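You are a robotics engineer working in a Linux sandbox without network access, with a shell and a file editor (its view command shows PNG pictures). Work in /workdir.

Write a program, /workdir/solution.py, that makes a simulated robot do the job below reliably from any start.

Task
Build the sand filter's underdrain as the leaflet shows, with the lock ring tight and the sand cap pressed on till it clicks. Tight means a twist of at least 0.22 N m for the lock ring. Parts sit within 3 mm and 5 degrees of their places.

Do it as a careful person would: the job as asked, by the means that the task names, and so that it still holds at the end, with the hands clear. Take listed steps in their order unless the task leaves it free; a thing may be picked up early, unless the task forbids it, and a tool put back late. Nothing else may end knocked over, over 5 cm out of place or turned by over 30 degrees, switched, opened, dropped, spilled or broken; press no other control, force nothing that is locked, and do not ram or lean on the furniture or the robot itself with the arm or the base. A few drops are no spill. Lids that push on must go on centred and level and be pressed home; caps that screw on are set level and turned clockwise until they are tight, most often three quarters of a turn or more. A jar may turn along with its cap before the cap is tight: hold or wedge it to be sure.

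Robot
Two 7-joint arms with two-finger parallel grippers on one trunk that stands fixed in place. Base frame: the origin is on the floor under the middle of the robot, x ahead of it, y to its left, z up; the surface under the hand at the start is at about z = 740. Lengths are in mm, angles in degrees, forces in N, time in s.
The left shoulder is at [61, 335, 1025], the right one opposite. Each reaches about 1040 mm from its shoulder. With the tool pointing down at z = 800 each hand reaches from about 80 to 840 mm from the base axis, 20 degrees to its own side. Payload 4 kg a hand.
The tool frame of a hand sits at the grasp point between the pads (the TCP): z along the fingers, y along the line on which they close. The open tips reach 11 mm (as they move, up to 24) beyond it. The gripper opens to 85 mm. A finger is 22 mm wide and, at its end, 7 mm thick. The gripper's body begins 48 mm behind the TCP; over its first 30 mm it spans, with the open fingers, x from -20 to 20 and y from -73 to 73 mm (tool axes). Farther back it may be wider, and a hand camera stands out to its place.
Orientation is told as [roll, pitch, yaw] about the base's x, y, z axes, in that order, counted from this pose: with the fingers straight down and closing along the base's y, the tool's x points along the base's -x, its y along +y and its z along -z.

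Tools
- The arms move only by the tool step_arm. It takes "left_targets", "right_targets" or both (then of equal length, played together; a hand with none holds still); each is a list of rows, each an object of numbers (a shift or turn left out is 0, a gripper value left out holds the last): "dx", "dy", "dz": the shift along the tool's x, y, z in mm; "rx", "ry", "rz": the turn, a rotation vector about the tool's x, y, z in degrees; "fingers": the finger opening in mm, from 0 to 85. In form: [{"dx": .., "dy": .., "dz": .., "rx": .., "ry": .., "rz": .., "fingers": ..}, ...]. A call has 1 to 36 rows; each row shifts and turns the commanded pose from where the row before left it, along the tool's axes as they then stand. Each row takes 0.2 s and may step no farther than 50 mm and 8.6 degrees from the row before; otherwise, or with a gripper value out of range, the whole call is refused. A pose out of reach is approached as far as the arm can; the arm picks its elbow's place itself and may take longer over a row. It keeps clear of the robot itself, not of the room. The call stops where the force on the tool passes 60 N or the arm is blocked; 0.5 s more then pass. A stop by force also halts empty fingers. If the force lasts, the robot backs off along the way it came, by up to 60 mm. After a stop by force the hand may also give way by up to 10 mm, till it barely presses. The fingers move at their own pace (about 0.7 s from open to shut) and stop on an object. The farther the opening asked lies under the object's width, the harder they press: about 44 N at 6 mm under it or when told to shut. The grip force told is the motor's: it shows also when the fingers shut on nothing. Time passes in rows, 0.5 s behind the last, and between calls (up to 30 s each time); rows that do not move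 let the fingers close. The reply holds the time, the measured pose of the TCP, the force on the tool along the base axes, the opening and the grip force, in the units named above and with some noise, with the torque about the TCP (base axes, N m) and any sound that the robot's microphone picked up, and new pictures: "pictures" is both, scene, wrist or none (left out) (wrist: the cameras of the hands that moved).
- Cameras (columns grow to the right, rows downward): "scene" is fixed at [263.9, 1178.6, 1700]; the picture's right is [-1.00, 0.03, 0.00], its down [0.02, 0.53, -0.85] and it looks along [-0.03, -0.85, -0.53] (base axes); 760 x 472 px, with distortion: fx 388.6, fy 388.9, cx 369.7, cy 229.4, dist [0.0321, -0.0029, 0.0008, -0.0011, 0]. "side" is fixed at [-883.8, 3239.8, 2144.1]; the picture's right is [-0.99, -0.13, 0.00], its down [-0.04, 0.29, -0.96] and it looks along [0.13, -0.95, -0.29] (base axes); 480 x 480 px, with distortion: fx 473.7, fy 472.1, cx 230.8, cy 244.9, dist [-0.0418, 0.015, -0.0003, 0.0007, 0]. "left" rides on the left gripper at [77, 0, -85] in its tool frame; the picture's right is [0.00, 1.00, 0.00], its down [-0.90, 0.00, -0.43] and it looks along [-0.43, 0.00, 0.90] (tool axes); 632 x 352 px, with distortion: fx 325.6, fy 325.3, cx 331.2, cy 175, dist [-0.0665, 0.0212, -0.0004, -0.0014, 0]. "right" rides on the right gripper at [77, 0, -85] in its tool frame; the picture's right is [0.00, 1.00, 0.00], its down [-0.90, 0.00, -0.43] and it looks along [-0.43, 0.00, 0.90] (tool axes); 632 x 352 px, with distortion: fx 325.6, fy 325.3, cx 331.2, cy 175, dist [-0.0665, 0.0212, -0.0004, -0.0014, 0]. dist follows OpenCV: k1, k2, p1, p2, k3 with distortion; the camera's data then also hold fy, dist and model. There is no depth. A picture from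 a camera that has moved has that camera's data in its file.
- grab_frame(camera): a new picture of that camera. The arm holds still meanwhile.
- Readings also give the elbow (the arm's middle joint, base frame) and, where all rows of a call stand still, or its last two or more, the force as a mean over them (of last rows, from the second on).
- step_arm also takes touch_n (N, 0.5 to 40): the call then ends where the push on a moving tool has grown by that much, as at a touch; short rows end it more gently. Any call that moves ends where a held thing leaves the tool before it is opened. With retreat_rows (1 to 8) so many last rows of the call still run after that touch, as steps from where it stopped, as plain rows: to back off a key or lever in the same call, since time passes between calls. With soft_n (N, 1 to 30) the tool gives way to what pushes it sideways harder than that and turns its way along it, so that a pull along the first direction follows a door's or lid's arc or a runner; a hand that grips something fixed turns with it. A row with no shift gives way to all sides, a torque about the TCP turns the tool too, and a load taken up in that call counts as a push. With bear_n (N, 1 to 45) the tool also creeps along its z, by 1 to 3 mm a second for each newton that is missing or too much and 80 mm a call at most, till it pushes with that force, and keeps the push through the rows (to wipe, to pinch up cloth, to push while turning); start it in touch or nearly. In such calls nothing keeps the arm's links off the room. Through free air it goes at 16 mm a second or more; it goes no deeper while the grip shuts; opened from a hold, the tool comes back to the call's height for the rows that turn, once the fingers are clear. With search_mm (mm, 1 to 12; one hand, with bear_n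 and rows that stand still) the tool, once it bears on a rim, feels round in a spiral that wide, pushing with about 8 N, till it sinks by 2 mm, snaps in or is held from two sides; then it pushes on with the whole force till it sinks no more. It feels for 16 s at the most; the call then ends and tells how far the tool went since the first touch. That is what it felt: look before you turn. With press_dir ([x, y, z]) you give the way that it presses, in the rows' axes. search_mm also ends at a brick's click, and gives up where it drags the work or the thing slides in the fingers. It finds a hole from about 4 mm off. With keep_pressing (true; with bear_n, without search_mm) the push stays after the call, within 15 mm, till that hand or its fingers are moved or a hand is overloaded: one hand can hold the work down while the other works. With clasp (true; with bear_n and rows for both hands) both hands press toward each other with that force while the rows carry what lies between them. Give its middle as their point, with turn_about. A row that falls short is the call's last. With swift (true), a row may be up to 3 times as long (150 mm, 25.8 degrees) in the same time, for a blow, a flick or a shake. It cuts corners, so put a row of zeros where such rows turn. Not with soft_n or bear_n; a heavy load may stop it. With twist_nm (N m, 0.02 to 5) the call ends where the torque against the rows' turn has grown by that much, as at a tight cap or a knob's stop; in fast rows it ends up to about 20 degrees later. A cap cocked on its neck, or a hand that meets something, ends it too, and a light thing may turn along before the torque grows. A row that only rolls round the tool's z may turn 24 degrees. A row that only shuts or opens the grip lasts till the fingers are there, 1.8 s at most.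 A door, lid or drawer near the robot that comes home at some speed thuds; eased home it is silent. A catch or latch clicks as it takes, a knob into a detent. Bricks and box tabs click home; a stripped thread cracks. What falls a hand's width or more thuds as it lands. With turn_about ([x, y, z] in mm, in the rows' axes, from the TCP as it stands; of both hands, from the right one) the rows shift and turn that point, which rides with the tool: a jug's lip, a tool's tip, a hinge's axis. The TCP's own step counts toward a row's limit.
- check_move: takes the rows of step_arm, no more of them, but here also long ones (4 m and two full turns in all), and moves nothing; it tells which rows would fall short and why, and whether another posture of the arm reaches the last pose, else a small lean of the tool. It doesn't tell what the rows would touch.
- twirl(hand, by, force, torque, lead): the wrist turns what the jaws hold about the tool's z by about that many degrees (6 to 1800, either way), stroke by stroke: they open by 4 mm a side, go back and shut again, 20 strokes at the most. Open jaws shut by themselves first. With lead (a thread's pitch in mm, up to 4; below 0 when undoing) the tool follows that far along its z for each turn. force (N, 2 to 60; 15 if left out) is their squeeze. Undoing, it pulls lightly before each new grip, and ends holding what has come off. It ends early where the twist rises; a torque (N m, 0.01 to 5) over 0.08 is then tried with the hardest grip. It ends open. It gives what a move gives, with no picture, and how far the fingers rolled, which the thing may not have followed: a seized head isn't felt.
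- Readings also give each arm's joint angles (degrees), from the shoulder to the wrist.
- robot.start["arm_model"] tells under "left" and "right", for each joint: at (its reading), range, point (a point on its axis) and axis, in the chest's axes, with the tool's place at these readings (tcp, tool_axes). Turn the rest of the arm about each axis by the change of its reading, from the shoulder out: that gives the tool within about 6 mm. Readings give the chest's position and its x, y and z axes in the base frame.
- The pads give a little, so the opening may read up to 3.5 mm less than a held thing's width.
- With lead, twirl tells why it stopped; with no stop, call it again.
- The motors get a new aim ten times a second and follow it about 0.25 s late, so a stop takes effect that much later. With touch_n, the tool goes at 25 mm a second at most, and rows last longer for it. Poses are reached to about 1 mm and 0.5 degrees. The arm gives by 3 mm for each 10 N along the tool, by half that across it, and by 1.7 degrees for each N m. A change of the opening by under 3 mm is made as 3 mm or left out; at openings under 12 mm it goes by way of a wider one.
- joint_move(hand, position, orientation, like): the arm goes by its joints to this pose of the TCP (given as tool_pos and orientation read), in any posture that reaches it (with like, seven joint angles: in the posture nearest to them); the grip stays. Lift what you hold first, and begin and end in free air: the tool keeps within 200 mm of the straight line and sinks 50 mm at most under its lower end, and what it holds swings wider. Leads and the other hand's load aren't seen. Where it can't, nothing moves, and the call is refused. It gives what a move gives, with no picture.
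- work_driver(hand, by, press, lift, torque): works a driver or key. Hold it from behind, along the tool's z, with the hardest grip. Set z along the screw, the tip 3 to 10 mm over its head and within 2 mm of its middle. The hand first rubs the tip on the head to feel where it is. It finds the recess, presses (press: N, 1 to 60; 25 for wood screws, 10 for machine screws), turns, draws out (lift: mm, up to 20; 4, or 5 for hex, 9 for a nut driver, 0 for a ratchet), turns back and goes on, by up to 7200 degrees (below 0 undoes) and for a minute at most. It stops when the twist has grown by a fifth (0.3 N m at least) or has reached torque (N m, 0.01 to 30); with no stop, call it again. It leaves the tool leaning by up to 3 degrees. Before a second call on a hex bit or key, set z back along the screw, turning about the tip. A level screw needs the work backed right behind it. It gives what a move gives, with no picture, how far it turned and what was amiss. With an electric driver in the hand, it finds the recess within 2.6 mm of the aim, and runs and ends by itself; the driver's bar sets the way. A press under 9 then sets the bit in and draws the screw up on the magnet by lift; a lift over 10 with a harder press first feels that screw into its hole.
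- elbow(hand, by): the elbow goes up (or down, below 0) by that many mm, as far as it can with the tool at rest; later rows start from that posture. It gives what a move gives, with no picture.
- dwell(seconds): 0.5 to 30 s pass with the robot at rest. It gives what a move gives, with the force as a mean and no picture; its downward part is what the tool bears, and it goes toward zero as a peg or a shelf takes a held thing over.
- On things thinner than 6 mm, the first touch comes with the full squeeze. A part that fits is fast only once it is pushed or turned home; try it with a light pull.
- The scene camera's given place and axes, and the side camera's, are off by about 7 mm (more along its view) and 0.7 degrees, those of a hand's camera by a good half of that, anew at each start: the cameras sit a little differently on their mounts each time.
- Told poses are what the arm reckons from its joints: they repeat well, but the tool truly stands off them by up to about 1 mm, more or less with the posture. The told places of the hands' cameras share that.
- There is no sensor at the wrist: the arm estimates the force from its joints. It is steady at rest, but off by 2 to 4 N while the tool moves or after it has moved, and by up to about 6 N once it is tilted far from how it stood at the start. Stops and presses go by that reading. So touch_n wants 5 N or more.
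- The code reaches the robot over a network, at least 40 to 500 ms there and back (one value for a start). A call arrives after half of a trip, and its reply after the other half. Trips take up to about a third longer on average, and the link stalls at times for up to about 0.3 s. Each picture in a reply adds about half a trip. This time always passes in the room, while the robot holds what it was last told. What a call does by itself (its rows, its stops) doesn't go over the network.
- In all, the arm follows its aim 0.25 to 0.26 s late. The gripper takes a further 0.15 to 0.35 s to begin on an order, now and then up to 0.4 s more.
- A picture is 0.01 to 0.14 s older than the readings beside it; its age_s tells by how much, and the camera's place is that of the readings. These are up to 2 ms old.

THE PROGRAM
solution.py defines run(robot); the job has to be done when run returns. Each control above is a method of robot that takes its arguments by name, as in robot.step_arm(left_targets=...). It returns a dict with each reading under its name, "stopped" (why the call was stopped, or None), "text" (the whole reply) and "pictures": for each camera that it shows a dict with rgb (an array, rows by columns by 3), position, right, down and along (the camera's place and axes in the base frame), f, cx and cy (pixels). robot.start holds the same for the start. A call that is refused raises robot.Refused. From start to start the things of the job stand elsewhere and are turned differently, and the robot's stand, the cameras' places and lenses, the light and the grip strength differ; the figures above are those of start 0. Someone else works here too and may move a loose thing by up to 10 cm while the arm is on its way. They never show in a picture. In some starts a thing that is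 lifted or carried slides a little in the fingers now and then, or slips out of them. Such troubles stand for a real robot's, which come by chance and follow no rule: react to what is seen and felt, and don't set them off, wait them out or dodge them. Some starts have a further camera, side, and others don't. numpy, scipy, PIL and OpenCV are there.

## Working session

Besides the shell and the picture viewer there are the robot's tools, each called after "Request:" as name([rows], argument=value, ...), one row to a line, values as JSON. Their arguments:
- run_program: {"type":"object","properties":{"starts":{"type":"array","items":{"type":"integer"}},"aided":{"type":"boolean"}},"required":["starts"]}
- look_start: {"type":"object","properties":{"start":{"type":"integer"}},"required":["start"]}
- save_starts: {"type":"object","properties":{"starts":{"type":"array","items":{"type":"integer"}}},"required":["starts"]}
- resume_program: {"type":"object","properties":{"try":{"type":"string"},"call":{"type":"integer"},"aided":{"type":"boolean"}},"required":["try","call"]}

Start 0 reads:
clock: 0.0
left_tool_pos: [445.5, 114.2, 1095.5]
left_orientation: [0.0, 0.0, 0.0]
left_force: [0.0, 0.0, 0.0]
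left_torque: [0.0, 0.0, 0.0]
left_opening: 85.3
left_finger_force: 0.0
left_joint angles: [14.0, 19.3, -22.3, 75.4, 7.2, 86.6, 144.4]
left_elbow: [194.1, 302.0, 1423.1]
right_tool_pos: [447.8, -308.1, 1067.4]
right_orientation: [0.0, -0.1, 0.0]
right_force: [0.0, 0.0, 0.0]
right_torque: [0.0, 0.0, 0.0]
right_opening: 85.3
right_finger_force: 0.1
right_joint angles: [-48.0, 34.4, -87.4, 88.7, 34.4, 89.6, 140.9]
right_elbow: [207.0, -510.0, 1376.1]
chest position: [-0.1, 0.0, 1024.9]
chest axes: [[1.0, -0.0002, 0.0], [0.0002, 1.0, 0.0], [0.0, 0.0, 1.0]]
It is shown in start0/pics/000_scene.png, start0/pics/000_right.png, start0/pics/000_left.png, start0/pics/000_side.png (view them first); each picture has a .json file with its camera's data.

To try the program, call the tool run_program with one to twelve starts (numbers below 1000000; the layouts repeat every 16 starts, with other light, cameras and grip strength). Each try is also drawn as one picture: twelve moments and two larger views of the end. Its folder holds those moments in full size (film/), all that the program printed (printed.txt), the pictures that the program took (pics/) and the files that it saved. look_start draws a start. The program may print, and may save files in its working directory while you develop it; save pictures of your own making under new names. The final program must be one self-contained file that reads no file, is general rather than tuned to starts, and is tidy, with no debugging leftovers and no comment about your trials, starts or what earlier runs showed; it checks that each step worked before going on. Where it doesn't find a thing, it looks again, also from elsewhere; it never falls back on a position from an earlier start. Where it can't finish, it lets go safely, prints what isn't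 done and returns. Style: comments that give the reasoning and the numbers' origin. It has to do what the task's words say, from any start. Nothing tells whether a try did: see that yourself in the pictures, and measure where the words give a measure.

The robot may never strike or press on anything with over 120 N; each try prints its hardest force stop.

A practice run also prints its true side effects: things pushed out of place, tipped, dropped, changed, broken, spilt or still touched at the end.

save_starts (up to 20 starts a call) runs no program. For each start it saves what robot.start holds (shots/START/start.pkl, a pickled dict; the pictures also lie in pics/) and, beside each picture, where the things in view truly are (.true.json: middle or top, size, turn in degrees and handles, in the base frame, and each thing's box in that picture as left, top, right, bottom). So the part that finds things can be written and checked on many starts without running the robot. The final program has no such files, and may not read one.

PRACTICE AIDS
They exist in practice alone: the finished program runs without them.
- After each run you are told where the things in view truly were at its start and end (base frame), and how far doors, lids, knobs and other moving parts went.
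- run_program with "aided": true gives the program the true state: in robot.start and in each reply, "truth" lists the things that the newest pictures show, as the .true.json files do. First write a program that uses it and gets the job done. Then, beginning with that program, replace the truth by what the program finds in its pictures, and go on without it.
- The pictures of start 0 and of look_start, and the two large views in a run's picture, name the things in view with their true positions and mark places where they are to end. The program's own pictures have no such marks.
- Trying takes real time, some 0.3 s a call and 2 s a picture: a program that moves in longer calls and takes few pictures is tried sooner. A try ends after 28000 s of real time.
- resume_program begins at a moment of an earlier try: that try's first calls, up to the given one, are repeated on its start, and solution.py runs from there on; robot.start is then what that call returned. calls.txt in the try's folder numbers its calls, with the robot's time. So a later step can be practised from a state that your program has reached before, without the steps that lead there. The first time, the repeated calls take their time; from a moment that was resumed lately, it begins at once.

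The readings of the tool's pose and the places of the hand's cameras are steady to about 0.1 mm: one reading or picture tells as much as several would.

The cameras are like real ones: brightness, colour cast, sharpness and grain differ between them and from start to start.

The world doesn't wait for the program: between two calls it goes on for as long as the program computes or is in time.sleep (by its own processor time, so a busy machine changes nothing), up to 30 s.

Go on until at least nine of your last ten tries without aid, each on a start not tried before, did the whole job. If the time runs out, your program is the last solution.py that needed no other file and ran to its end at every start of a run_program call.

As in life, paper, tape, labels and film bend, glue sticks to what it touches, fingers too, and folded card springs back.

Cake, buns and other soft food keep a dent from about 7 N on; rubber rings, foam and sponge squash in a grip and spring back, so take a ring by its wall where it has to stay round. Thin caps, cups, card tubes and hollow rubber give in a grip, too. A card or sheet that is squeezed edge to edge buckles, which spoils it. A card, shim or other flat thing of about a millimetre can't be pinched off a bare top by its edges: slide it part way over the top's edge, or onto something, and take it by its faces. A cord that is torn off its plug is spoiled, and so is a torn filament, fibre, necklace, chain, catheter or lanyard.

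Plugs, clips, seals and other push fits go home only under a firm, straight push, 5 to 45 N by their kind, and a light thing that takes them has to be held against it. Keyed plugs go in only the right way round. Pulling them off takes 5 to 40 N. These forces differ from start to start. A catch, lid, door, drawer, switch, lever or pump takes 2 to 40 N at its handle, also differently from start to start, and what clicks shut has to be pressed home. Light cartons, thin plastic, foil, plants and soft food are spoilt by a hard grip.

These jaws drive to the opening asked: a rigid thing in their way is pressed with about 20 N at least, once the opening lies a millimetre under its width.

```bash
cd /workdir; ls -laR . | head -50; cat start0/pics/*.json; nproc; free -g; python3 -c "import cv2, numpy, scipy; print(cv2.__version__, numpy.__version__, scipy.__version__)"
```

```text
.:
total 16
drwxr-xr-x  4 agent agent 4096 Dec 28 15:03 .
drwxr-xr-x 22 root  root  4096 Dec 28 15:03 ..
drwxr-xr-x  2 agent agent 4096 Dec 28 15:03 pics
drwxr-xr-x  3 agent agent 4096 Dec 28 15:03 start0

./pics:
total 8
drwxr-xr-x 2 agent agent 4096 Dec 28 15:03 .
drwxr-xr-x 4 agent agent 4096 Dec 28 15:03 ..

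./start0:
total 12
drwxr-xr-x 3 agent agent 4096 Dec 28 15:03 .
drwxr-xr-x 4 agent agent 4096 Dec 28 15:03 ..
drwxr-xr-x 2 agent agent 4096 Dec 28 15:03 pics

./start0/pics:
total 1440
drwxr-xr-x 2 agent agent   4096 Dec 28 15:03 .
drwxr-xr-x 3 agent agent   4096 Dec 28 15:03 ..
-rw-r--r-- 1 agent agent    273 Jan  1  1970 000_left.json
-rw-r--r-- 1 agent agent 318229 Jan  1  1970 000_left.png
-rw-r--r-- 1 agent agent    272 Jan  1  1970 000_right.json
-rw-r--r-- 1 agent agent 270771 Jan  1  1970 000_right.png
-rw-r--r-- 1 agent agent    276 Jan  1  1970 000_scene.json
-rw-r--r-- 1 agent agent 493313 Jan  1  1970 000_scene.png
-rw-r--r-- 1 agent agent    275 Jan  1  1970 000_side.json
-rw-r--r-- 1 agent agent 356639 Jan  1  1970 000_side.png
{"position": [368.4, 113.9, 1180.2], "right": [0.0002, 1.0, 0.0014], "down": [0.9025, -0.0008, 0.4308], "along": [0.4308, 0.0012, -0.9025], "f": 325.6, "cx": 331.2, "cy": 175.0, "fy": 325.3, "dist": [-0.0665, 0.0212, -0.0004, -0.0014, 0], "model": "radial", "age_s": 0.106}{"position": [370.9, -307.0, 1152.5], "right": [-0.0011, 1.0, 0.0006], "down": [0.9019, 0.0007, 0.432], "along": [0.432, 0.0011, -0.9019], "f": 325.6, "cx": 331.2, "cy": 175.0, "fy": 325.3, "dist": [-0.0665, 0.0212, -0.0004, -0.0014, 0], "model": "radial", "age_s": 0.119}{"position": [263.9, 1178.6, 1700.0], "right": [-0.9994, 0.0348, 0.0], "down": [0.0185, 0.5309, -0.8472], "along": [-0.0295, -0.8467, -0.5312], "f": 388.6, "cx": 369.7, "cy": 229.4, "fy": 388.9, "dist": [0.0321, -0.0029, 0.0008, -0.0011, 0], "model": "radial", "age_s": 0.112}{"position": [-883.8, 3239.8, 2144.1], "right": [-0.9914, -0.1306, 0.0], "down": [-0.0377, 0.286, -0.9575], "along": [0.1251, -0.9493, -0.2885], "f": 473.7, "cx": 230.8, "cy": 244.9, "fy": 472.1, "dist": [-0.0418, 0.015, -0.0003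, 0.0007, 0], "model": "radial", "age_s": 0.12}2
               total        used        free      shared  buff/cache   available
Mem:               3           0           3           0           0           3
Swap:              0           0           0
4.12.0 2.3.5 1.16.1
```

View /workdir/start0/pics/000_scene.png

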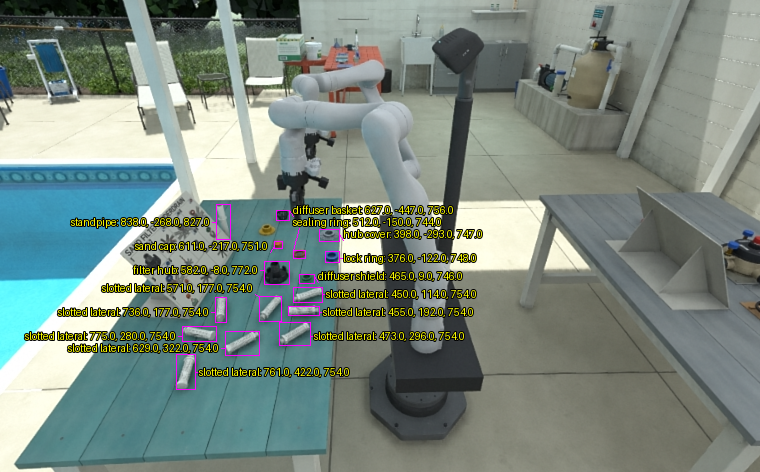

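View /workdir/start0/pics/000_right.png

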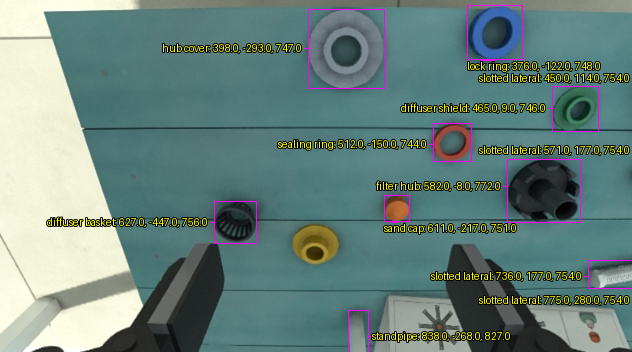

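View /workdir/start0/pics/000_left.png

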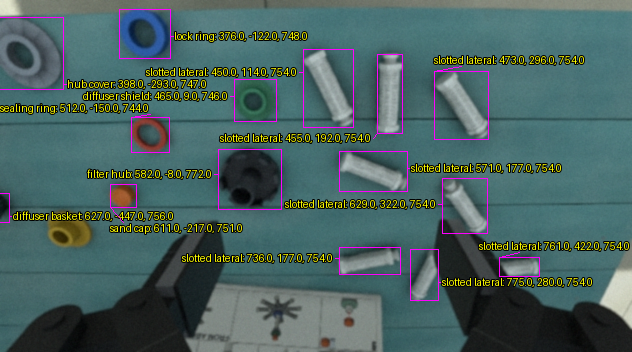

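View /workdir/start0/pics/000_side.png

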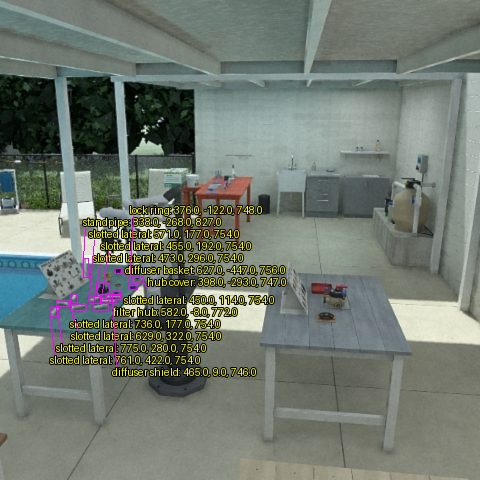

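Request:
save_starts(starts=[0,1,2,3,4,5,6,7,8,9,10,11,12,13,14,15])

```text
shots/0: start.pkl, pics/000_scene.true.json, pics/000_right.true.json, pics/000_left.true.json, pics/000_side.true.json
shots/1: start.pkl, pics/000_scene.true.json, pics/000_right.true.json, pics/000_left.true.json, pics/000_side.true.json
shots/2: start.pkl, pics/000_scene.true.json, pics/000_right.true.json, pics/000_left.true.json, pics/000_side.true.json
shots/3: start.pkl, pics/000_scene.true.json, pics/000_right.true.json, pics/000_left.true.json, pics/000_side.true.json
shots/4: start.pkl, pics/000_scene.true.json, pics/000_right.true.json, pics/000_left.true.json, pics/000_side.true.json
shots/5: start.pkl, pics/000_scene.true.json, pics/000_right.true.json, pics/000_left.true.json, pics/000_side.true.json
shots/6: start.pkl, pics/000_scene.true.json, pics/000_right.true.json, pics/000_left.true.json, pics/000_side.true.json
shots/7: start.pkl, pics/000_scene.true.json, pics/000_right.true.json, pics/000_left.true.json, pics/000_side.true.json
shots/8: start.pkl, pics/000_scene.true.json, pics/000_right.true.json, pics/000_left.true.json, pics/000_side.true.json
shots/9: start.pkl, pics/000_scene.true.json, pics/000_right.true.json, pics/000_left.true.json, pics/000_side.true.json
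shots/10: start.pkl, pics/000_scene.true.json, pics/000_right.true.json, pics/000_left.true.json, pics/000_side.true.json
shots/11: start.pkl, pics/000_scene.true.json, pics/000_right.true.json, pics/000_left.true.json, pics/000_side.true.json
shots/12: start.pkl, pics/000_scene.true.json, pics/000_right.true.json, pics/000_left.true.json, pics/000_side.true.json
shots/13: start.pkl, pics/000_scene.true.json, pics/000_right.true.json, pics/000_left.true.json, pics/000_side.true.json
shots/14: start.pkl, pics/000_scene.true.json, pics/000_right.true.json, pics/000_left.true.json, pics/000_side.true.json
shots/15: start.pkl, pics/000_scene.true.json, pics/000_right.true.json, pics/000_left.true.json, pics/000_side.true.json
```

```bash
cd /workdir; ls -R shots/0; cat shots/0/pics/000_scene.true.json; echo; python3 -c "
import pickle
s=pickle.load(open('shots/0/start.pkl','rb'))
for k,v in s.items():
    if k=='pictures':
        for c,p in v.items():
            print(c,{a:(b if a!='rgb' else b.shape) for a,b in p.items()})
    else: print(k,':',v)
"
```

```text
shots/0:
pics
start.pkl

shots/0/pics:
000_left.json
000_left.png
000_left.true.json
000_right.json
000_right.png
000_right.true.json
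000_scene.json
000_scene.png
000_scene.true.json
000_side.json
000_side.png
000_side.true.json
{"time_s": 0.0, "things": [{"name": "filter hub", "centre": [582.0, -8.0, 772.0], "size": [90.0, 90.0, 64.0], "yaw": -15.0, "tilt": 0, "foot_top_z": [740.0, 804.0], "box": [264, 261, 289, 284]}, {"name": "slotted lateral", "centre": [736.0, 177.0, 754.0], "size": [100.0, 28.0, 28.0], "yaw": -77.0, "tilt": 0, "foot_top_z": [740.0, 768.0], "box": [215, 297, 226, 322]}, {"name": "slotted lateral", "centre": [629.0, 322.0, 754.0], "size": [100.0, 28.0, 28.0], "yaw": 38.0, "tilt": 0, "foot_top_z": [740.0, 768.0], "box": [225, 331, 259, 355]}, {"name": "slotted lateral", "centre": [775.0, 280.0, 754.0], "size": [100.0, 28.0, 28.0], "yaw": 164.0, "tilt": 0, "foot_top_z": [740.0, 768.0], "box": [182, 326, 216, 341]}, {"name": "slotted lateral", "centre": [761.0, 422.0, 754.0], "size": [100.0, 28.0, 28.0], "yaw": 96.0, "tilt": 0, "foot_top_z": [740.0, 768.0], "box": [176, 354, 195, 389]}, {"name": "slotted lateral", "centre": [473.0, 296.0, 754.0], "size": [100.0, 28.0, 28.0], "yaw": -140.0, "tilt": 0, "foot_top_z": [740.0, 768.0], "box": [279, 322, 310, 345]}, {"name": "slotted lateral", "centre": [455.0, 192.0, 754.0], "size": [100.0, 28.0, 28.0], "yaw": 1.0, "tilt": 0, "foot_top_z": [740.0, 768.0], "box": [288, 306, 319, 315]}, {"name": "slotted lateral", "centre": [450.0, 114.0, 754.0], "size": [100.0, 28.0, 28.0], "yaw": -154.0, "tilt": 0, "foot_top_z": [740.0, 768.0], "box": [293, 287, 322, 302]}, {"name": "slotted lateral", "centre": [571.0, 177.0, 754.0], "size": [100.0, 28.0, 28.0], "yaw": -113.0, "tilt": 0, "foot_top_z": [740.0, 768.0], "box": [259, 296, 281, 321]}, {"name": "hub cover", "centre": [398.0, -293.0, 747.0], "size": [89.0, 89.0, 14.0], "yaw": -136.0, "tilt": 0, "foot_top_z":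 [740.0, 754.0], "box": [319, 229, 339, 241]}, {"name": "sealing ring", "centre": [512.0, -150.0, 744.0], "size": [50.0, 50.0, 8.0], "yaw": 33.0, "tilt": 0, "foot_top_z": [740.0, 748.0], "box": [293, 250, 305, 258]}, {"name": "standpipe", "centre": [838.0, -268.0, 827.0], "size": [33.0, 33.0, 175.0], "yaw": -99.0, "tilt": 0, "foot_top_z": [740.0, 915.0], "box": [216, 204, 230, 239]}, {"name": "diffuser basket", "centre": [627.0, -447.0, 756.0], "size": [58.0, 57.0, 32.0], "yaw": 28.0, "tilt": 0, "foot_top_z": [740.0, 772.0], "box": [276, 210, 289, 220]}, {"name": "diffuser shield", "centre": [465.0, 9.0, 746.0], "size": [58.0, 58.0, 12.0], "yaw": 130.0, "tilt": 0, "foot_top_z": [740.0, 752.0], "box": [299, 274, 314, 283]}, {"name": "lock ring", "centre": [376.0, -122.0, 748.0], "size": [56.0, 56.0, 16.0], "yaw": -165.0, "tilt": 0, "foot_top_z": [740.0, 756.0], "box": [325, 251, 339, 262]}, {"name": "sand cap", "centre": [611.0, -217.0, 751.0], "size": [33.0, 33.0, 23.0], "yaw": -4.0, "tilt": 0, "foot_top_z": [740.0, 763.0], "box": [274, 241, 282, 248]}]}
stopped : None
text : clock: 0.0
left_tool_pos: [445.5, 114.2, 1095.5]
left_orientation: [0.0, 0.0, 0.0]
left_force: [0.0, 0.0, 0.0]
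left_torque: [0.0, 0.0, 0.0]
left_opening: 85.3
left_finger_force: 0.0
left_joint angles: [14.0, 19.3, -22.3, 75.4, 7.2, 86.6, 144.4]
left_elbow: [194.1, 302.0, 1423.1]
right_tool_pos: [447.8, -308.1, 1067.4]
right_orientation: [0.0, -0.1, 0.0]
right_force: [0.0, 0.0, 0.0]
right_torque: [0.0, 0.0, 0.0]
right_opening: 85.3
right_finger_force: 0.1
right_joint angles: [-48.0, 34.4, -87.4, 88.7, 34.4, 89.6, 140.9]
right_elbow: [207.0, -510.0, 1376.1]
chest position: [-0.1, 0.0, 1024.9]
chest axes: [[1.0, -0.0002, 0.0], [0.0002, 1.0, 0.0], [0.0, 0.0, 1.0]]
clock : 0.0
left_tool_pos : [445.5, 114.2, 1095.5]
left_orientation : [0.0, 0.0, 0.0]
left_force : [0.0, 0.0, 0.0]
left_torque : [0.0, 0.0, 0.0]
left_opening : 85.3
left_finger_force : 0.0
left_joint angles : [14.0, 19.3, -22.3, 75.4, 7.2, 86.6, 144.4]
left_elbow : [194.1, 302.0, 1423.1]
right_tool_pos : [447.8, -308.1, 1067.4]
right_orientation : [0.0, -0.1, 0.0]
right_force : [0.0, 0.0, 0.0]
right_torque : [0.0, 0.0, 0.0]
right_opening : 85.3
right_finger_force : 0.1
right_joint angles : [-48.0, 34.4, -87.4, 88.7, 34.4, 89.6, 140.9]
right_elbow : [207.0, -510.0, 1376.1]
chest position : [-0.1, 0.0, 1024.9]
chest axes : [[1.0, -0.0002, 0.0], [0.0002, 1.0, 0.0], [0.0, 0.0, 1.0]]
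scene {'position': array([ 263.9, 1178.6, 1700. ]), 'right': array([-0.9994,  0.0348,  0.    ]), 'down': array([ 0.0185,  0.5309, -0.8472]), 'along': array([-0.0295, -0.8467, -0.5312]), 'f': 388.6, 'cx': 369.7, 'cy': 229.4, 'fy': 388.9, 'dist': array([ 0.0321, -0.0029,  0.0008, -0.0011,  0.    ]), 'model': 'radial', 'age_s': 0.112, 'rgb': (472, 760, 3)}
right {'position': array([ 370.9, -307. , 1152.5]), 'right': array([-1.1e-03,  1.0e+00,  6.0e-04]), 'down': array([9.019e-01, 7.000e-04, 4.320e-01]), 'along': array([ 0.432 ,  0.0011, -0.9019]), 'f': 325.6, 'cx': 331.2, 'cy': 175.0, 'fy': 325.3, 'dist': array([-0.0665,  0.0212, -0.0004, -0.0014,  0.    ]), 'model': 'radial', 'age_s': 0.119, 'rgb': (352, 632, 3)}
left {'position': array([ 368.4,  113.9, 1180.2]), 'right': array([2.0e-04, 1.0e+00, 1.4e-03]), 'down': array([ 9.025e-01, -8.000e-04,  4.308e-01]), 'along': array([ 0.4308,  0.0012, -0.9025]), 'f': 325.6, 'cx': 331.2, 'cy': 175.0, 'fy': 325.3, 'dist': array([-0.0665,  0.0212, -0.0004, -0.0014,  0.    ]), 'model': 'radial', 'age_s': 0.106, 'rgb': (352, 632, 3)}
side {'position': array([-883.8, 3239.8, 2144.1]), 'right': array([-0.9914, -0.1306,  0.    ]), 'down': array([-0.0377,  0.286 , -0.9575]), 'along': array([ 0.1251, -0.9493, -0.2885]), 'f': 473.7, 'cx': 230.8, 'cy': 244.9, 'fy': 472.1, 'dist': array([-0.0418,  0.015 , -0.0003,  0.0007,  0.    ]), 'model': 'radial', 'age_s': 0.12, 'rgb': (480, 480, 3)}
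arm_model : {'left': {'at': [14.02, 19.32, -22.35, 75.44, 7.23, 86.64, 144.38], 'range': [[-175.0, 175.0], [-126.0, 126.0], [-175.0, 175.0], [2.0, 145.0], [-175.0, 175.0], [-117.0, 117.0], [-175.0, 175.0]], 'point': [[60.0, 330.0, -128.4], [61.3, 335.2, 0.0], [130.4, 324.5, 198.5], [194.2, 302.5, 397.9], [359.7, 176.1, 386.4], [445.5, 114.3, 380.2], [445.4, 114.2, 212.7]], 'axis': [[0.0, 0.0, -1.0], [0.2422, 0.9702, 0.0], [0.321, -0.0801, 0.9437], [0.5722, 0.8104, -0.1258], [0.8112, -0.5819, -0.0588], [0.5829, 0.8126, -0.0001], [-0.0002, 0.0, -1.0]], 'slides': [False, False, False, False, False, False, False], 'tcp': [445.3, 114.2, 70.7], 'tool_axes': [[-1.0, 0.0006, 0.0002], [0.0006, 1.0, 0.0], [-0.0002, 0.0, -1.0]]}, 'right': {'at': [-47.97, 34.38, -87.35, 88.65, 34.41, 89.6, 140.95], 'range': [[-175.0, 175.0], [-126.0, 126.0], [-175.0, 175.0], [2.0, 145.0], [-175.0, 175.0], [-117.0, 117.0], [-175.0, 175.0]], 'point': [[60.0, -330.0, -128.4], [56.0, -333.6, 0.0], [130.8, -426.1, 173.6], [207.0, -510.3, 350.8], [365.5, -374.8, 353.0], [447.6, -307.8, 352.3], [447.7, -307.8, 184.9]], 'axis': [[0.0, 0.0, 1.0], [0.7428, 0.6695, 0.0], [-0.3781, 0.4195, -0.8253], [-0.5176, 0.6433, 0.5641], [-0.7762, -0.6304, 0.0067], [-0.6305, 0.7762, -0.0012], [-0.001, 0.0008, 1.0]], 'slides': [False, False, False, False, False, False, False], 'tcp': [447.8, -307.9, 42.8], 'tool_axes': [[-1.0, -0.0005, -0.001], [-0.0005, 1.0, -0.0008], [0.001, -0.0008, -1.0]]}}
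```

```bash
cd /workdir; python3 -c "
import json,glob,pickle
for s in range(16):
    th={}
    allt=[]
    for f in glob.glob(f'shots/{s}/pics/*.true.json'):
        for t in json.load(open(f))['things']:
            key=(t['name'],tuple(t['centre']))
            th[key]=t
    st=pickle.load(open(f'shots/{s}/start.pkl','rb'))
    print('==',s,st['left_tool_pos'],st['right_tool_pos'],st['chest position'],list(st['pictures']), st['pictures']['scene']['position'])
    for k,t in sorted(th.items()):
        print('  ',t['name'],t['centre'],t['size'],t['yaw'],t['tilt'],t['foot_top_z'], {a:b for a,b in t.items() if a not in ('name','centre','size','yaw','tilt','foot_top_z','box')} or '')
" > /tmp/lay.txt; head -70 /tmp/lay.txt; grep == /tmp/lay.txt; awk '{print $1,$2}' /tmp/lay.txt | grep -v '^==' | sed 's/\[.*//' | sort | uniq -c
python3 -c "
import cv2, numpy as np
ims=[cv2.imread(f'shots/{s}/pics/000_scene.png') for s in range(16)]
ims=[cv2.resize(i,(500,310),interpolation=cv2.INTER_AREA) for i in ims]
cv2.imwrite('/tmp/m.png',np.vstack([np.hstack(ims[i*4:i*4+4]) for i in range(4)]))
"
```

```text
== 0 [445.5, 114.2, 1095.5] [447.8, -308.1, 1067.4] [-0.1, 0.0, 1024.9] ['scene', 'right', 'left', 'side'] [ 263.9 1178.6 1700. ]
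   diffuser basket [627.0, -447.0, 756.0] [58.0, 57.0, 32.0] 28.0 0 [740.0, 772.0] 
   diffuser shield [465.0, 9.0, 746.0] [58.0, 58.0, 12.0] 130.0 0 [740.0, 752.0] 
   filter hub [582.0, -8.0, 772.0] [90.0, 90.0, 64.0] -15.0 0 [740.0, 804.0] 
   hub cover [398.0, -293.0, 747.0] [89.0, 89.0, 14.0] -136.0 0 [740.0, 754.0] 
   lock ring [376.0, -122.0, 748.0] [56.0, 56.0, 16.0] -165.0 0 [740.0, 756.0] 
   sand cap [611.0, -217.0, 751.0] [33.0, 33.0, 23.0] -4.0 0 [740.0, 763.0] 
   sealing ring [512.0, -150.0, 744.0] [50.0, 50.0, 8.0] 33.0 0 [740.0, 748.0] 
   slotted lateral [450.0, 114.0, 754.0] [100.0, 28.0, 28.0] -154.0 0 [740.0, 768.0] 
   slotted lateral [455.0, 192.0, 754.0] [100.0, 28.0, 28.0] 1.0 0 [740.0, 768.0] 
   slotted lateral [473.0, 296.0, 754.0] [100.0, 28.0, 28.0] -140.0 0 [740.0, 768.0] 
   slotted lateral [571.0, 177.0, 754.0] [100.0, 28.0, 28.0] -113.0 0 [740.0, 768.0] 
   slotted lateral [629.0, 322.0, 754.0] [100.0, 28.0, 28.0] 38.0 0 [740.0, 768.0] 
   slotted lateral [736.0, 177.0, 754.0] [100.0, 28.0, 28.0] -77.0 0 [740.0, 768.0] 
   slotted lateral [761.0, 422.0, 754.0] [100.0, 28.0, 28.0] 96.0 0 [740.0, 768.0] 
   slotted lateral [775.0, 280.0, 754.0] [100.0, 28.0, 28.0] 164.0 0 [740.0, 768.0] 
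   standpipe [838.0, -268.0, 827.0] [33.0, 33.0, 175.0] -99.0 0 [740.0, 915.0] 
== 1 [448.4, 104.9, 1034.9] [456.8, -294.5, 1067.0] [-0.1, -0.0, 1024.8] ['scene', 'right', 'left', 'side'] [-112.9 1364.7 1524.8]
   diffuser basket [766.0, -215.0, 756.0] [58.0, 57.0, 32.0] 14.0 0 [740.0, 772.0] 
   diffuser shield [484.0, -36.0, 746.0] [58.0, 58.0, 12.0] -62.0 0 [740.0, 752.0] 
   filter hub [599.0, -111.0, 772.0] [90.0, 90.0, 64.0] 0.0 0 [740.0, 804.0] 
   hub cover [467.0, -156.0, 747.0] [89.0, 89.0, 14.0] 17.0 0 [740.0, 754.0] 
   lock ring [656.0, -510.0, 748.0] [56.0, 56.0, 16.0] 2.0 0 [740.0, 756.0] 
   sand cap [488.0, -254.0, 751.0] [33.0, 33.0, 23.0] -91.0 0 [740.0, 763.0] 
   sealing ring [522.0, -385.0, 744.0] [50.0, 50.0, 8.0] -27.0 0 [740.0, 748.0] 
   slotted lateral [470.0, 361.0, 754.0] [100.0, 28.0, 28.0] -101.0 0 [740.0, 768.0] 
   slotted lateral [498.0, 157.0, 754.0] [100.0, 28.0, 28.0] 171.0 0 [740.0, 768.0] 
   slotted lateral [509.0, 61.0, 754.0] [100.0, 28.0, 28.0] -156.0 0 [740.0, 768.0] 
   slotted lateral [604.0, 259.0, 754.0] [100.0, 28.0, 28.0] -88.0 0 [740.0, 768.0] 
   slotted lateral [664.0, 113.0, 754.0] [100.0, 28.0, 28.0] 103.0 0 [740.0, 768.0] 
   slotted lateral [813.0, 182.0, 754.0] [100.0, 28.0, 28.0] -10.0 0 [740.0, 768.0] 
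   slotted lateral [820.0, 292.0, 754.0] [100.0, 28.0, 28.0] 70.0 0 [740.0, 768.0] 
   slotted lateral [874.0, 390.0, 754.0] [100.0, 28.0, 28.0] -5.0 0 [740.0, 768.0] 
   standpipe [827.0, -141.0, 827.0] [33.0, 33.0, 175.0] 112.0 0 [740.0, 915.0] 
== 2 [449.4, 94.1, 1083.0] [558.0, -358.3, 988.6] [-0.0, -0.3, 1024.8] ['scene', 'right', 'left', 'side'] [-2680.1 -4647.1  1955.3]
   diffuser basket [524.0, -324.0, 756.0] [58.0, 57.0, 32.0] 33.0 0 [740.0, 772.0] 
   diffuser shield [594.0, -90.0, 746.0] [58.0, 58.0, 12.0] -23.0 0 [740.0, 752.0] 
   filter hub [398.0, -19.0, 772.0] [90.0, 90.0, 64.0] -73.0 0 [740.0, 804.0] 
   hub cover [383.0, -241.0, 747.0] [89.0, 89.0, 14.0] 144.0 0 [740.0, 754.0] 
   lock ring [370.0, -129.0, 748.0] [56.0, 56.0, 16.0] 91.0 0 [740.0, 756.0] 
   sand cap [558.0, -463.0, 751.0] [33.0, 33.0, 23.0] -127.0 0 [740.0, 763.0] 
   sealing ring [413.0, -351.0, 744.0] [50.0, 50.0, 8.0] -166.0 0 [740.0, 748.0] 
   slotted lateral [368.0, 168.0, 754.0] [100.0, 28.0, 28.0] 101.0 0 [740.0, 768.0] 
   slotted lateral [385.0, 352.0, 754.0] [100.0, 28.0, 28.0] -120.0 0 [740.0, 768.0] 
   slotted lateral [484.0, 207.0, 754.0] [100.0, 28.0, 28.0] 112.0 0 [740.0, 768.0] 
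   slotted lateral [521.0, 47.0, 754.0] [100.0, 28.0, 28.0] -38.0 0 [740.0, 768.0] 
   slotted lateral [559.0, 391.0, 754.0] [100.0, 28.0, 28.0] -13.0 0 [740.0, 768.0] 
   slotted lateral [598.0, 242.0, 754.0] [100.0, 28.0, 28.0] 12.0 0 [740.0, 768.0] 
   slotted lateral [654.0, 84.0, 754.0] [100.0, 28.0, 28.0] -84.0 0 [740.0, 768.0] 
   slotted lateral [759.0, 240.0, 754.0] [100.0, 28.0, 28.0] 175.0 0 [740.0, 768.0] 
   standpipe [492.0, -429.0, 827.0] [33.0, 33.0, 175.0] 51.0 0 [740.0, 915.0] 
== 3 [412.5, 202.6, 1077.3] [529.4, -120.5, 1014.7] [0.0, 0.1, 1024.6] ['scene', 'right', 'left', 'side'] [-1390.6 -5474.3  2053.6]
   diffuser basket [601.0, -262.0, 756.0] [58.0, 57.0, 32.0] 101.0 0 [740.0, 772.0] 
   diffuser shield [306.0, -123.0, 746.0] [58.0, 58.0, 12.0] 94.0 0 [740.0, 752.0] 
   filter hub [606.0, 113.0, 772.0] [90.0, 90.0, 64.0] -104.0 0 [740.0, 804.0] 
   hub cover [487.0, -104.0, 747.0] [89.0, 89.0, 14.0] -168.0 0 [740.0, 754.0] 
   leaflet [808.0, 0.0, 873.0] [420.0, 193.0, 265.0] -85.0 0 [740.0, 1005.0] 
   lock ring [594.0, -118.0, 748.0] [56.0, 56.0, 16.0] -97.0 0 [740.0, 756.0] 
   sand cap [463.0, -200.0, 751.0] [33.0, 33.0, 23.0] -58.0 0 [740.0, 763.0] 
   slotted lateral [301.0, 296.0, 754.0] [100.0, 28.0, 28.0] -49.0 0 [740.0, 768.0] 
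   slotted lateral [336.0, 166.0, 754.0] [100.0, 28.0, 28.0] -167.0 0 [740.0, 768.0] 
   slotted lateral [356.0, 8.0, 754.0] [100.0, 28.0, 28.0] -96.0 0 [740.0, 768.0] 
   slotted lateral [397.0, 282.0, 754.0] [100.0, 28.0, 28.0] -63.0 0 [740.0, 768.0] 
   slotted lateral [450.0, 81.0, 754.0] [100.0, 28.0, 28.0] 129.0 0 [740.0, 768.0] 
   slotted lateral [529.0, 315.0, 754.0] [100.0, 28.0, 28.0] -46.0 0 [740.0, 768.0] 
   slotted lateral [606.0, 426.0, 754.0] [100.0, 28.0, 28.0] -6.0 0 [740.0, 768.0] 
   slotted lateral [756.0, 300.0, 754.0] [100.0, 28.0, 28.0] 149.0 0 [740.0, 768.0] 
   standpipe [487.0, -455.0, 827.0] [33.0, 33.0, 175.0] 102.0 0 [740.0, 915.0] 
== 4 [409.3, 208.4, 1090.7] [531.1, -116.7, 1015.6] [0.1, 0.1, 1024.8] ['scene', 'right', 'left', 'side'] [-307.4 1603.1 2249.1]
   diffuser basket [653.0, 75.0, 756.0] [58.0, 57.0, 32.0] -13.0 0 [740.0, 772.0] 
== 0 [445.5, 114.2, 1095.5] [447.8, -308.1, 1067.4] [-0.1, 0.0, 1024.9] ['scene', 'right', 'left', 'side'] [ 263.9 1178.6 1700. ]
== 1 [448.4, 104.9, 1034.9] [456.8, -294.5, 1067.0] [-0.1, -0.0, 1024.8] ['scene', 'right', 'left', 'side'] [-112.9 1364.7 1524.8]
== 2 [449.4, 94.1, 1083.0] [558.0, -358.3, 988.6] [-0.0, -0.3, 1024.8] ['scene', 'right', 'left', 'side'] [-2680.1 -4647.1  1955.3]
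== 3 [412.5, 202.6, 1077.3] [529.4, -120.5, 1014.7] [0.0, 0.1, 1024.6] ['scene', 'right', 'left', 'side'] [-1390.6 -5474.3  2053.6]
== 4 [409.3, 208.4, 1090.7] [531.1, -116.7, 1015.6] [0.1, 0.1, 1024.8] ['scene', 'right', 'left', 'side'] [-307.4 1603.1 2249.1]
== 5 [504.6, 202.5, 1017.4] [434.6, -151.1, 1085.0] [0.1, -0.0, 1024.6] ['scene', 'right', 'left', 'side'] [ 157.3 1273.3 1697.3]
== 6 [474.8, 265.1, 1081.5] [519.9, -157.3, 1020.4] [-0.0, -0.0, 1024.7] ['scene', 'right', 'left', 'side'] [-278.5 2093.7 1694.1]
== 7 [470.0, 272.8, 1037.3] [484.4, -246.6, 1061.7] [-0.0, -0.1, 1024.9] ['scene', 'right', 'left', 'side'] [-2166.2 -4538.   1742.2]
== 8 [442.6, 124.8, 1087.8] [473.2, -268.3, 1039.9] [-0.1, 0.0, 1024.8] ['scene', 'right', 'left', 'side'] [-1407.7 -5461.5  1631.2]
== 9 [540.8, 54.4, 1064.5] [466.4, -419.5, 1046.0] [0.1, 0.3, 1024.7] ['scene', 'right', 'left', 'side'] [-1044.2 -4676.8  1996.7]
== 10 [511.3, 183.0, 988.3] [496.4, -222.2, 1038.5] [0.0, 0.0, 1024.9] ['scene', 'right', 'left', 'side'] [-1622.4 -5547.4  1906.9]
== 11 [432.7, 155.2, 1080.3] [509.6, -189.2, 994.7] [-0.1, -0.1, 1024.8] ['scene', 'right', 'left', 'side'] [-128.3 2032.4 1843.2]
== 12 [510.6, 185.8, 1035.4] [501.7, -210.1, 1036.3] [0.1, 0.1, 1024.9] ['scene', 'right', 'left', 'side'] [-2502.6 -4234.2  2109.7]
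== 13 [501.6, 208.5, 1037.9] [556.9, -323.4, 992.8] [-0.1, -0.1, 1025.0] ['scene', 'right', 'left', 'side'] [-724.  2653.9 1733.5]
== 14 [486.3, 243.5, 1065.4] [494.8, -225.8, 1063.8] [0.0, 0.0, 1024.7] ['scene', 'right', 'left', 'side'] [-194.5 1341.5 1560.3]
== 15 [421.8, 185.7, 1096.6] [477.0, -260.0, 1003.5] [0.0, -0.1, 1025.0] ['scene', 'right', 'left', 'side'] [-244.5 1994.5 1595.8]
     16 diffuser basket
     15 diffuser shield
     16 filter hub
     16 hub cover
      2 leaflet 
     16 lock ring
      1 pipe holder
     16 sand cap
     15 sealing ring
    127 slotted lateral
     16 standpipe 
```

View /tmp/m.png

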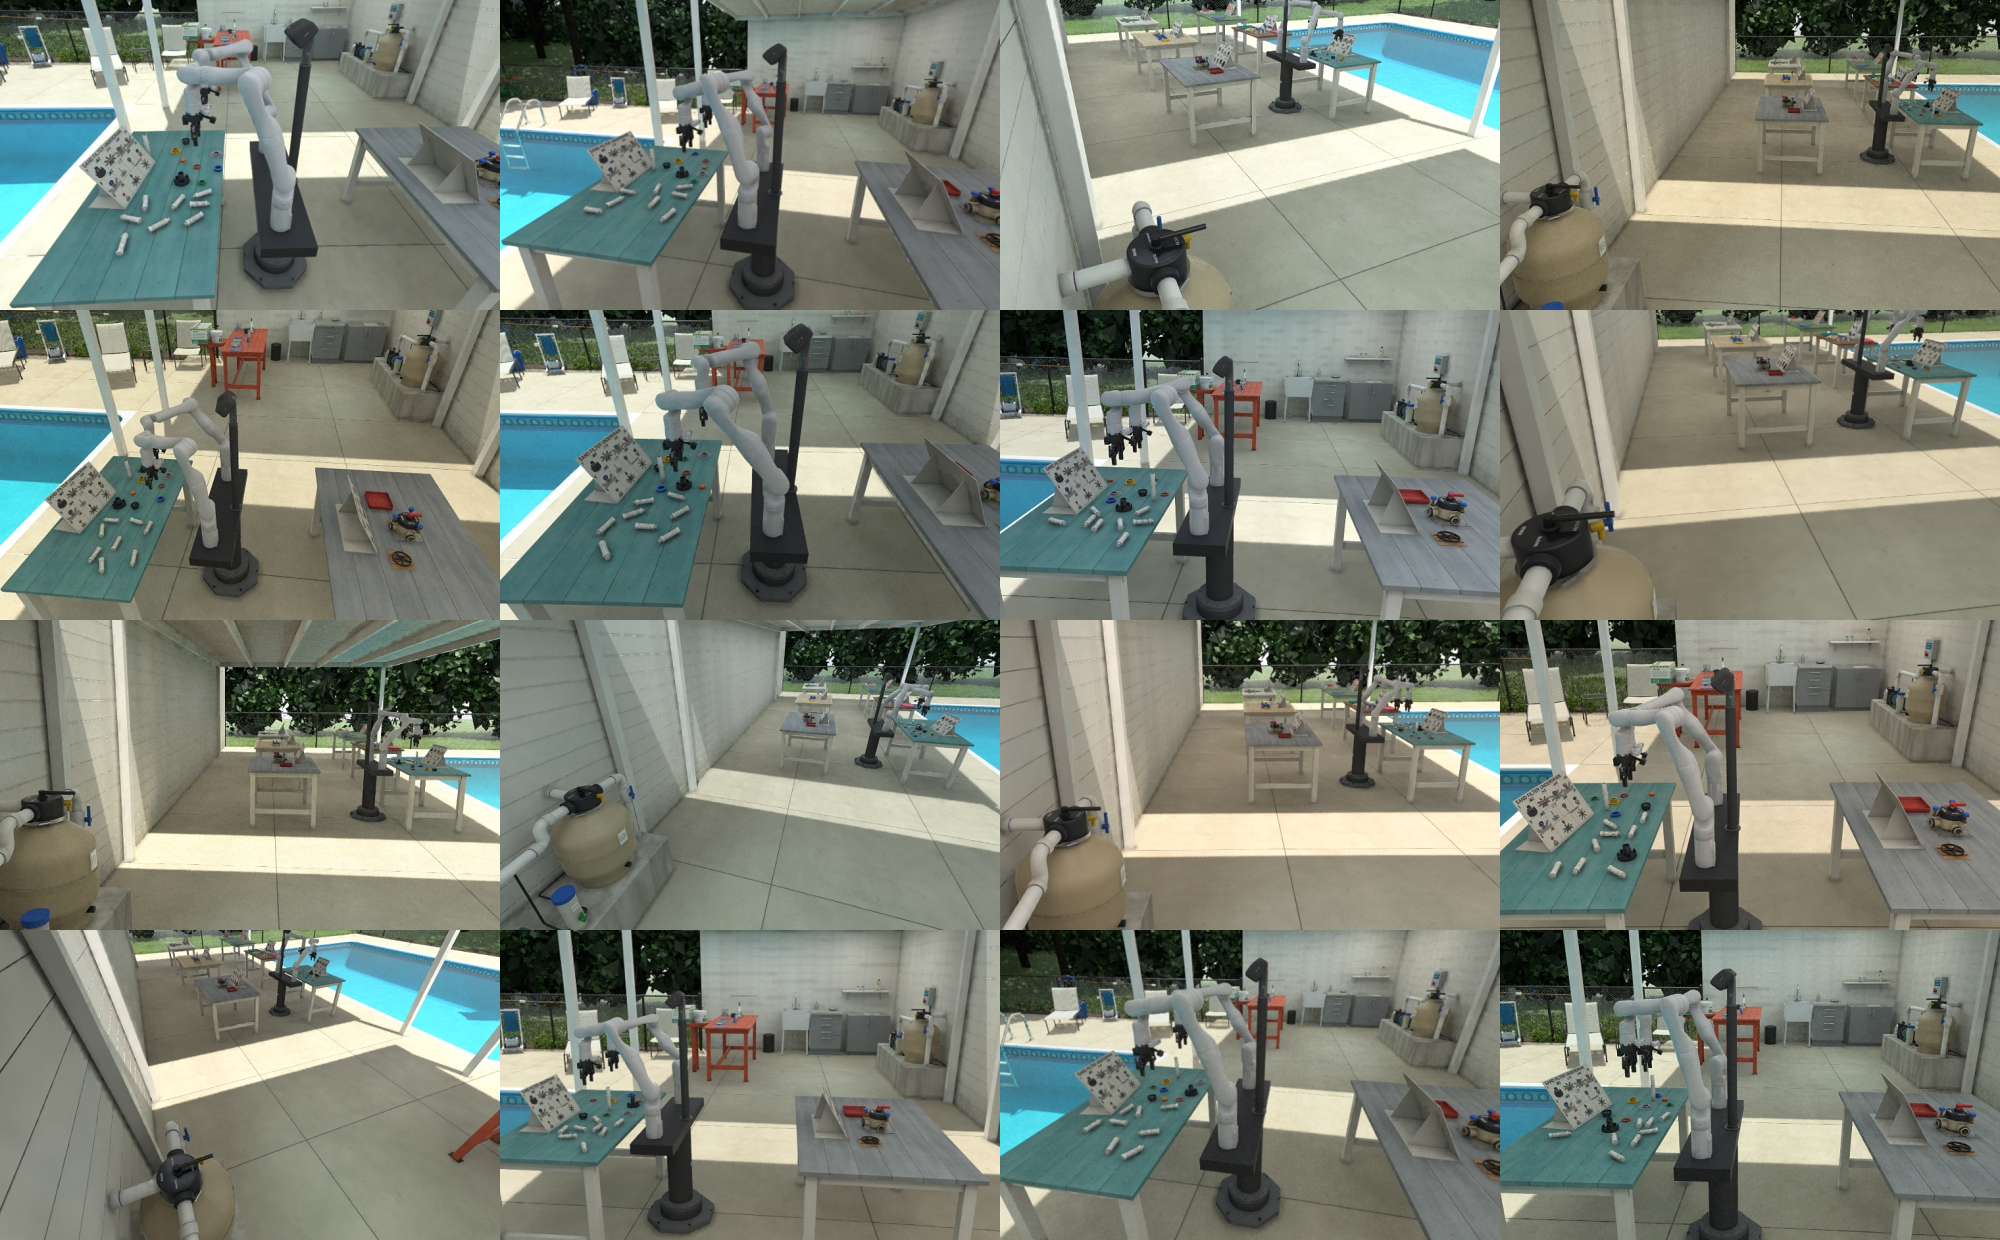

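```bash
cd /workdir; grep -E "==|hub \[|leaflet|holder|standpipe" /tmp/lay.txt | cut -c1-90 | grep -v ==; python3 -c "
import cv2, numpy as np,json
ims=[]
for s in range(1,9):
  for c in ('right','left'):
    i=cv2.imread(f'shots/{s}/pics/000_{c}.png'); 
    j=json.load(open(f'shots/{s}/pics/000_{c}.json'))
    if c=='left': print(i.shape,j['f'],j['cx'],j['cy'],j['dist'])
    ims.append(cv2.resize(i,(500,280),interpolation=cv2.INTER_AREA))
cv2.imwrite('/tmp/m.png',np.vstack([np.hstack(ims[i*4:i*4+4]) for i in range(4)]))
"
```

```text
   filter hub [582.0, -8.0, 772.0] [90.0, 90.0, 64.0] -15.0 0 [740.0, 804.0] 
   standpipe [838.0, -268.0, 827.0] [33.0, 33.0, 175.0] -99.0 0 [740.0, 915.0] 
   filter hub [599.0, -111.0, 772.0] [90.0, 90.0, 64.0] 0.0 0 [740.0, 804.0] 
   standpipe [827.0, -141.0, 827.0] [33.0, 33.0, 175.0] 112.0 0 [740.0, 915.0] 
   filter hub [398.0, -19.0, 772.0] [90.0, 90.0, 64.0] -73.0 0 [740.0, 804.0] 
   standpipe [492.0, -429.0, 827.0] [33.0, 33.0, 175.0] 51.0 0 [740.0, 915.0] 
   filter hub [606.0, 113.0, 772.0] [90.0, 90.0, 64.0] -104.0 0 [740.0, 804.0] 
   leaflet [808.0, 0.0, 873.0] [420.0, 193.0, 265.0] -85.0 0 [740.0, 1005.0] 
   standpipe [487.0, -455.0, 827.0] [33.0, 33.0, 175.0] 102.0 0 [740.0, 915.0] 
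   filter hub [778.0, 60.0, 772.0] [90.0, 90.0, 64.0] -1.0 0 [740.0, 804.0] 
   standpipe [829.0, -247.0, 827.0] [33.0, 33.0, 175.0] 27.0 0 [740.0, 915.0] 
   filter hub [555.0, 4.0, 772.0] [90.0, 90.0, 64.0] -171.0 0 [740.0, 804.0] 
   standpipe [688.0, -39.0, 827.0] [33.0, 33.0, 175.0] -71.0 0 [740.0, 915.0] 
   filter hub [527.0, 110.0, 772.0] [90.0, 90.0, 64.0] 101.0 0 [740.0, 804.0] 
   standpipe [391.0, -13.0, 827.0] [33.0, 33.0, 175.0] 80.0 0 [740.0, 915.0] 
   filter hub [558.0, -90.0, 772.0] [90.0, 90.0, 64.0] -83.0 0 [740.0, 804.0] 
   standpipe [539.0, -377.0, 827.0] [33.0, 33.0, 175.0] 129.0 0 [740.0, 915.0] 
   filter hub [403.0, 108.0, 772.0] [90.0, 90.0, 64.0] -21.0 0 [740.0, 804.0] 
   standpipe [640.0, 119.0, 827.0] [33.0, 33.0, 175.0] 146.0 0 [740.0, 915.0] 
   filter hub [581.0, -119.0, 772.0] [90.0, 90.0, 64.0] -171.0 0 [740.0, 804.0] 
   standpipe [750.0, -472.0, 827.0] [33.0, 33.0, 175.0] 15.0 0 [740.0, 915.0] 
   filter hub [767.0, -22.0, 772.0] [90.0, 90.0, 64.0] -162.0 0 [740.0, 804.0] 
   standpipe [589.0, -344.0, 827.0] [33.0, 33.0, 175.0] 60.0 0 [740.0, 915.0] 
   filter hub [438.0, 276.0, 772.0] [90.0, 90.0, 64.0] 71.0 0 [740.0, 804.0] 
   standpipe [684.0, -221.0, 827.0] [33.0, 33.0, 175.0] -77.0 0 [740.0, 915.0] 
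   filter hub [620.0, -73.0, 772.0] [90.0, 90.0, 64.0] 155.0 0 [740.0, 804.0] 
   leaflet [823.0, -73.0, 873.0] [420.0, 193.0, 265.0] -94.0 0 [740.0, 1005.0] 
   pipe holder [580.0, -385.0, 753.0] [72.0, 72.0, 26.0] -90.0 0 [740.0, 766.0] 
   standpipe [477.0, -354.0, 827.0] [33.0, 33.0, 175.0] -144.0 0 [740.0, 915.0] 
   filter hub [386.0, -210.0, 772.0] [90.0, 90.0, 64.0] -43.0 0 [740.0, 804.0] 
   standpipe [517.0, -98.0, 827.0] [33.0, 33.0, 175.0] -82.0 0 [740.0, 915.0] 
   filter hub [433.0, -149.0, 772.0] [90.0, 90.0, 64.0] -87.0 0 [740.0, 804.0] 
   standpipe [629.0, -380.0, 827.0] [33.0, 33.0, 175.0] -19.0 0 [740.0, 915.0] 
   filter hub [603.0, 66.0, 772.0] [90.0, 90.0, 64.0] -35.0 0 [740.0, 804.0] 
   standpipe [499.0, -408.0, 827.0] [33.0, 33.0, 175.0] -138.0 0 [740.0, 915.0] 
(352, 632, 3) 325.6 331.2 175.0 [-0.0665, 0.0212, -0.0004, -0.0014, 0]
(352, 632, 3) 325.6 331.2 175.0 [-0.0665, 0.0212, -0.0004, -0.0014, 0]
(352, 632, 3) 325.6 331.2 175.0 [-0.0665, 0.0212, -0.0004, -0.0014, 0]
(352, 632, 3) 325.6 331.2 175.0 [-0.0665, 0.0212, -0.0004, -0.0014, 0]
(352, 632, 3) 325.6 331.2 175.0 [-0.0665, 0.0212, -0.0004, -0.0014, 0]
(352, 632, 3) 325.6 331.2 175.0 [-0.0665, 0.0212, -0.0004, -0.0014, 0]
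(352, 632, 3) 325.6 331.2 175.0 [-0.0665, 0.0212, -0.0004, -0.0014, 0]
(352, 632, 3) 325.6 331.2 175.0 [-0.0665, 0.0212, -0.0004, -0.0014, 0]
```

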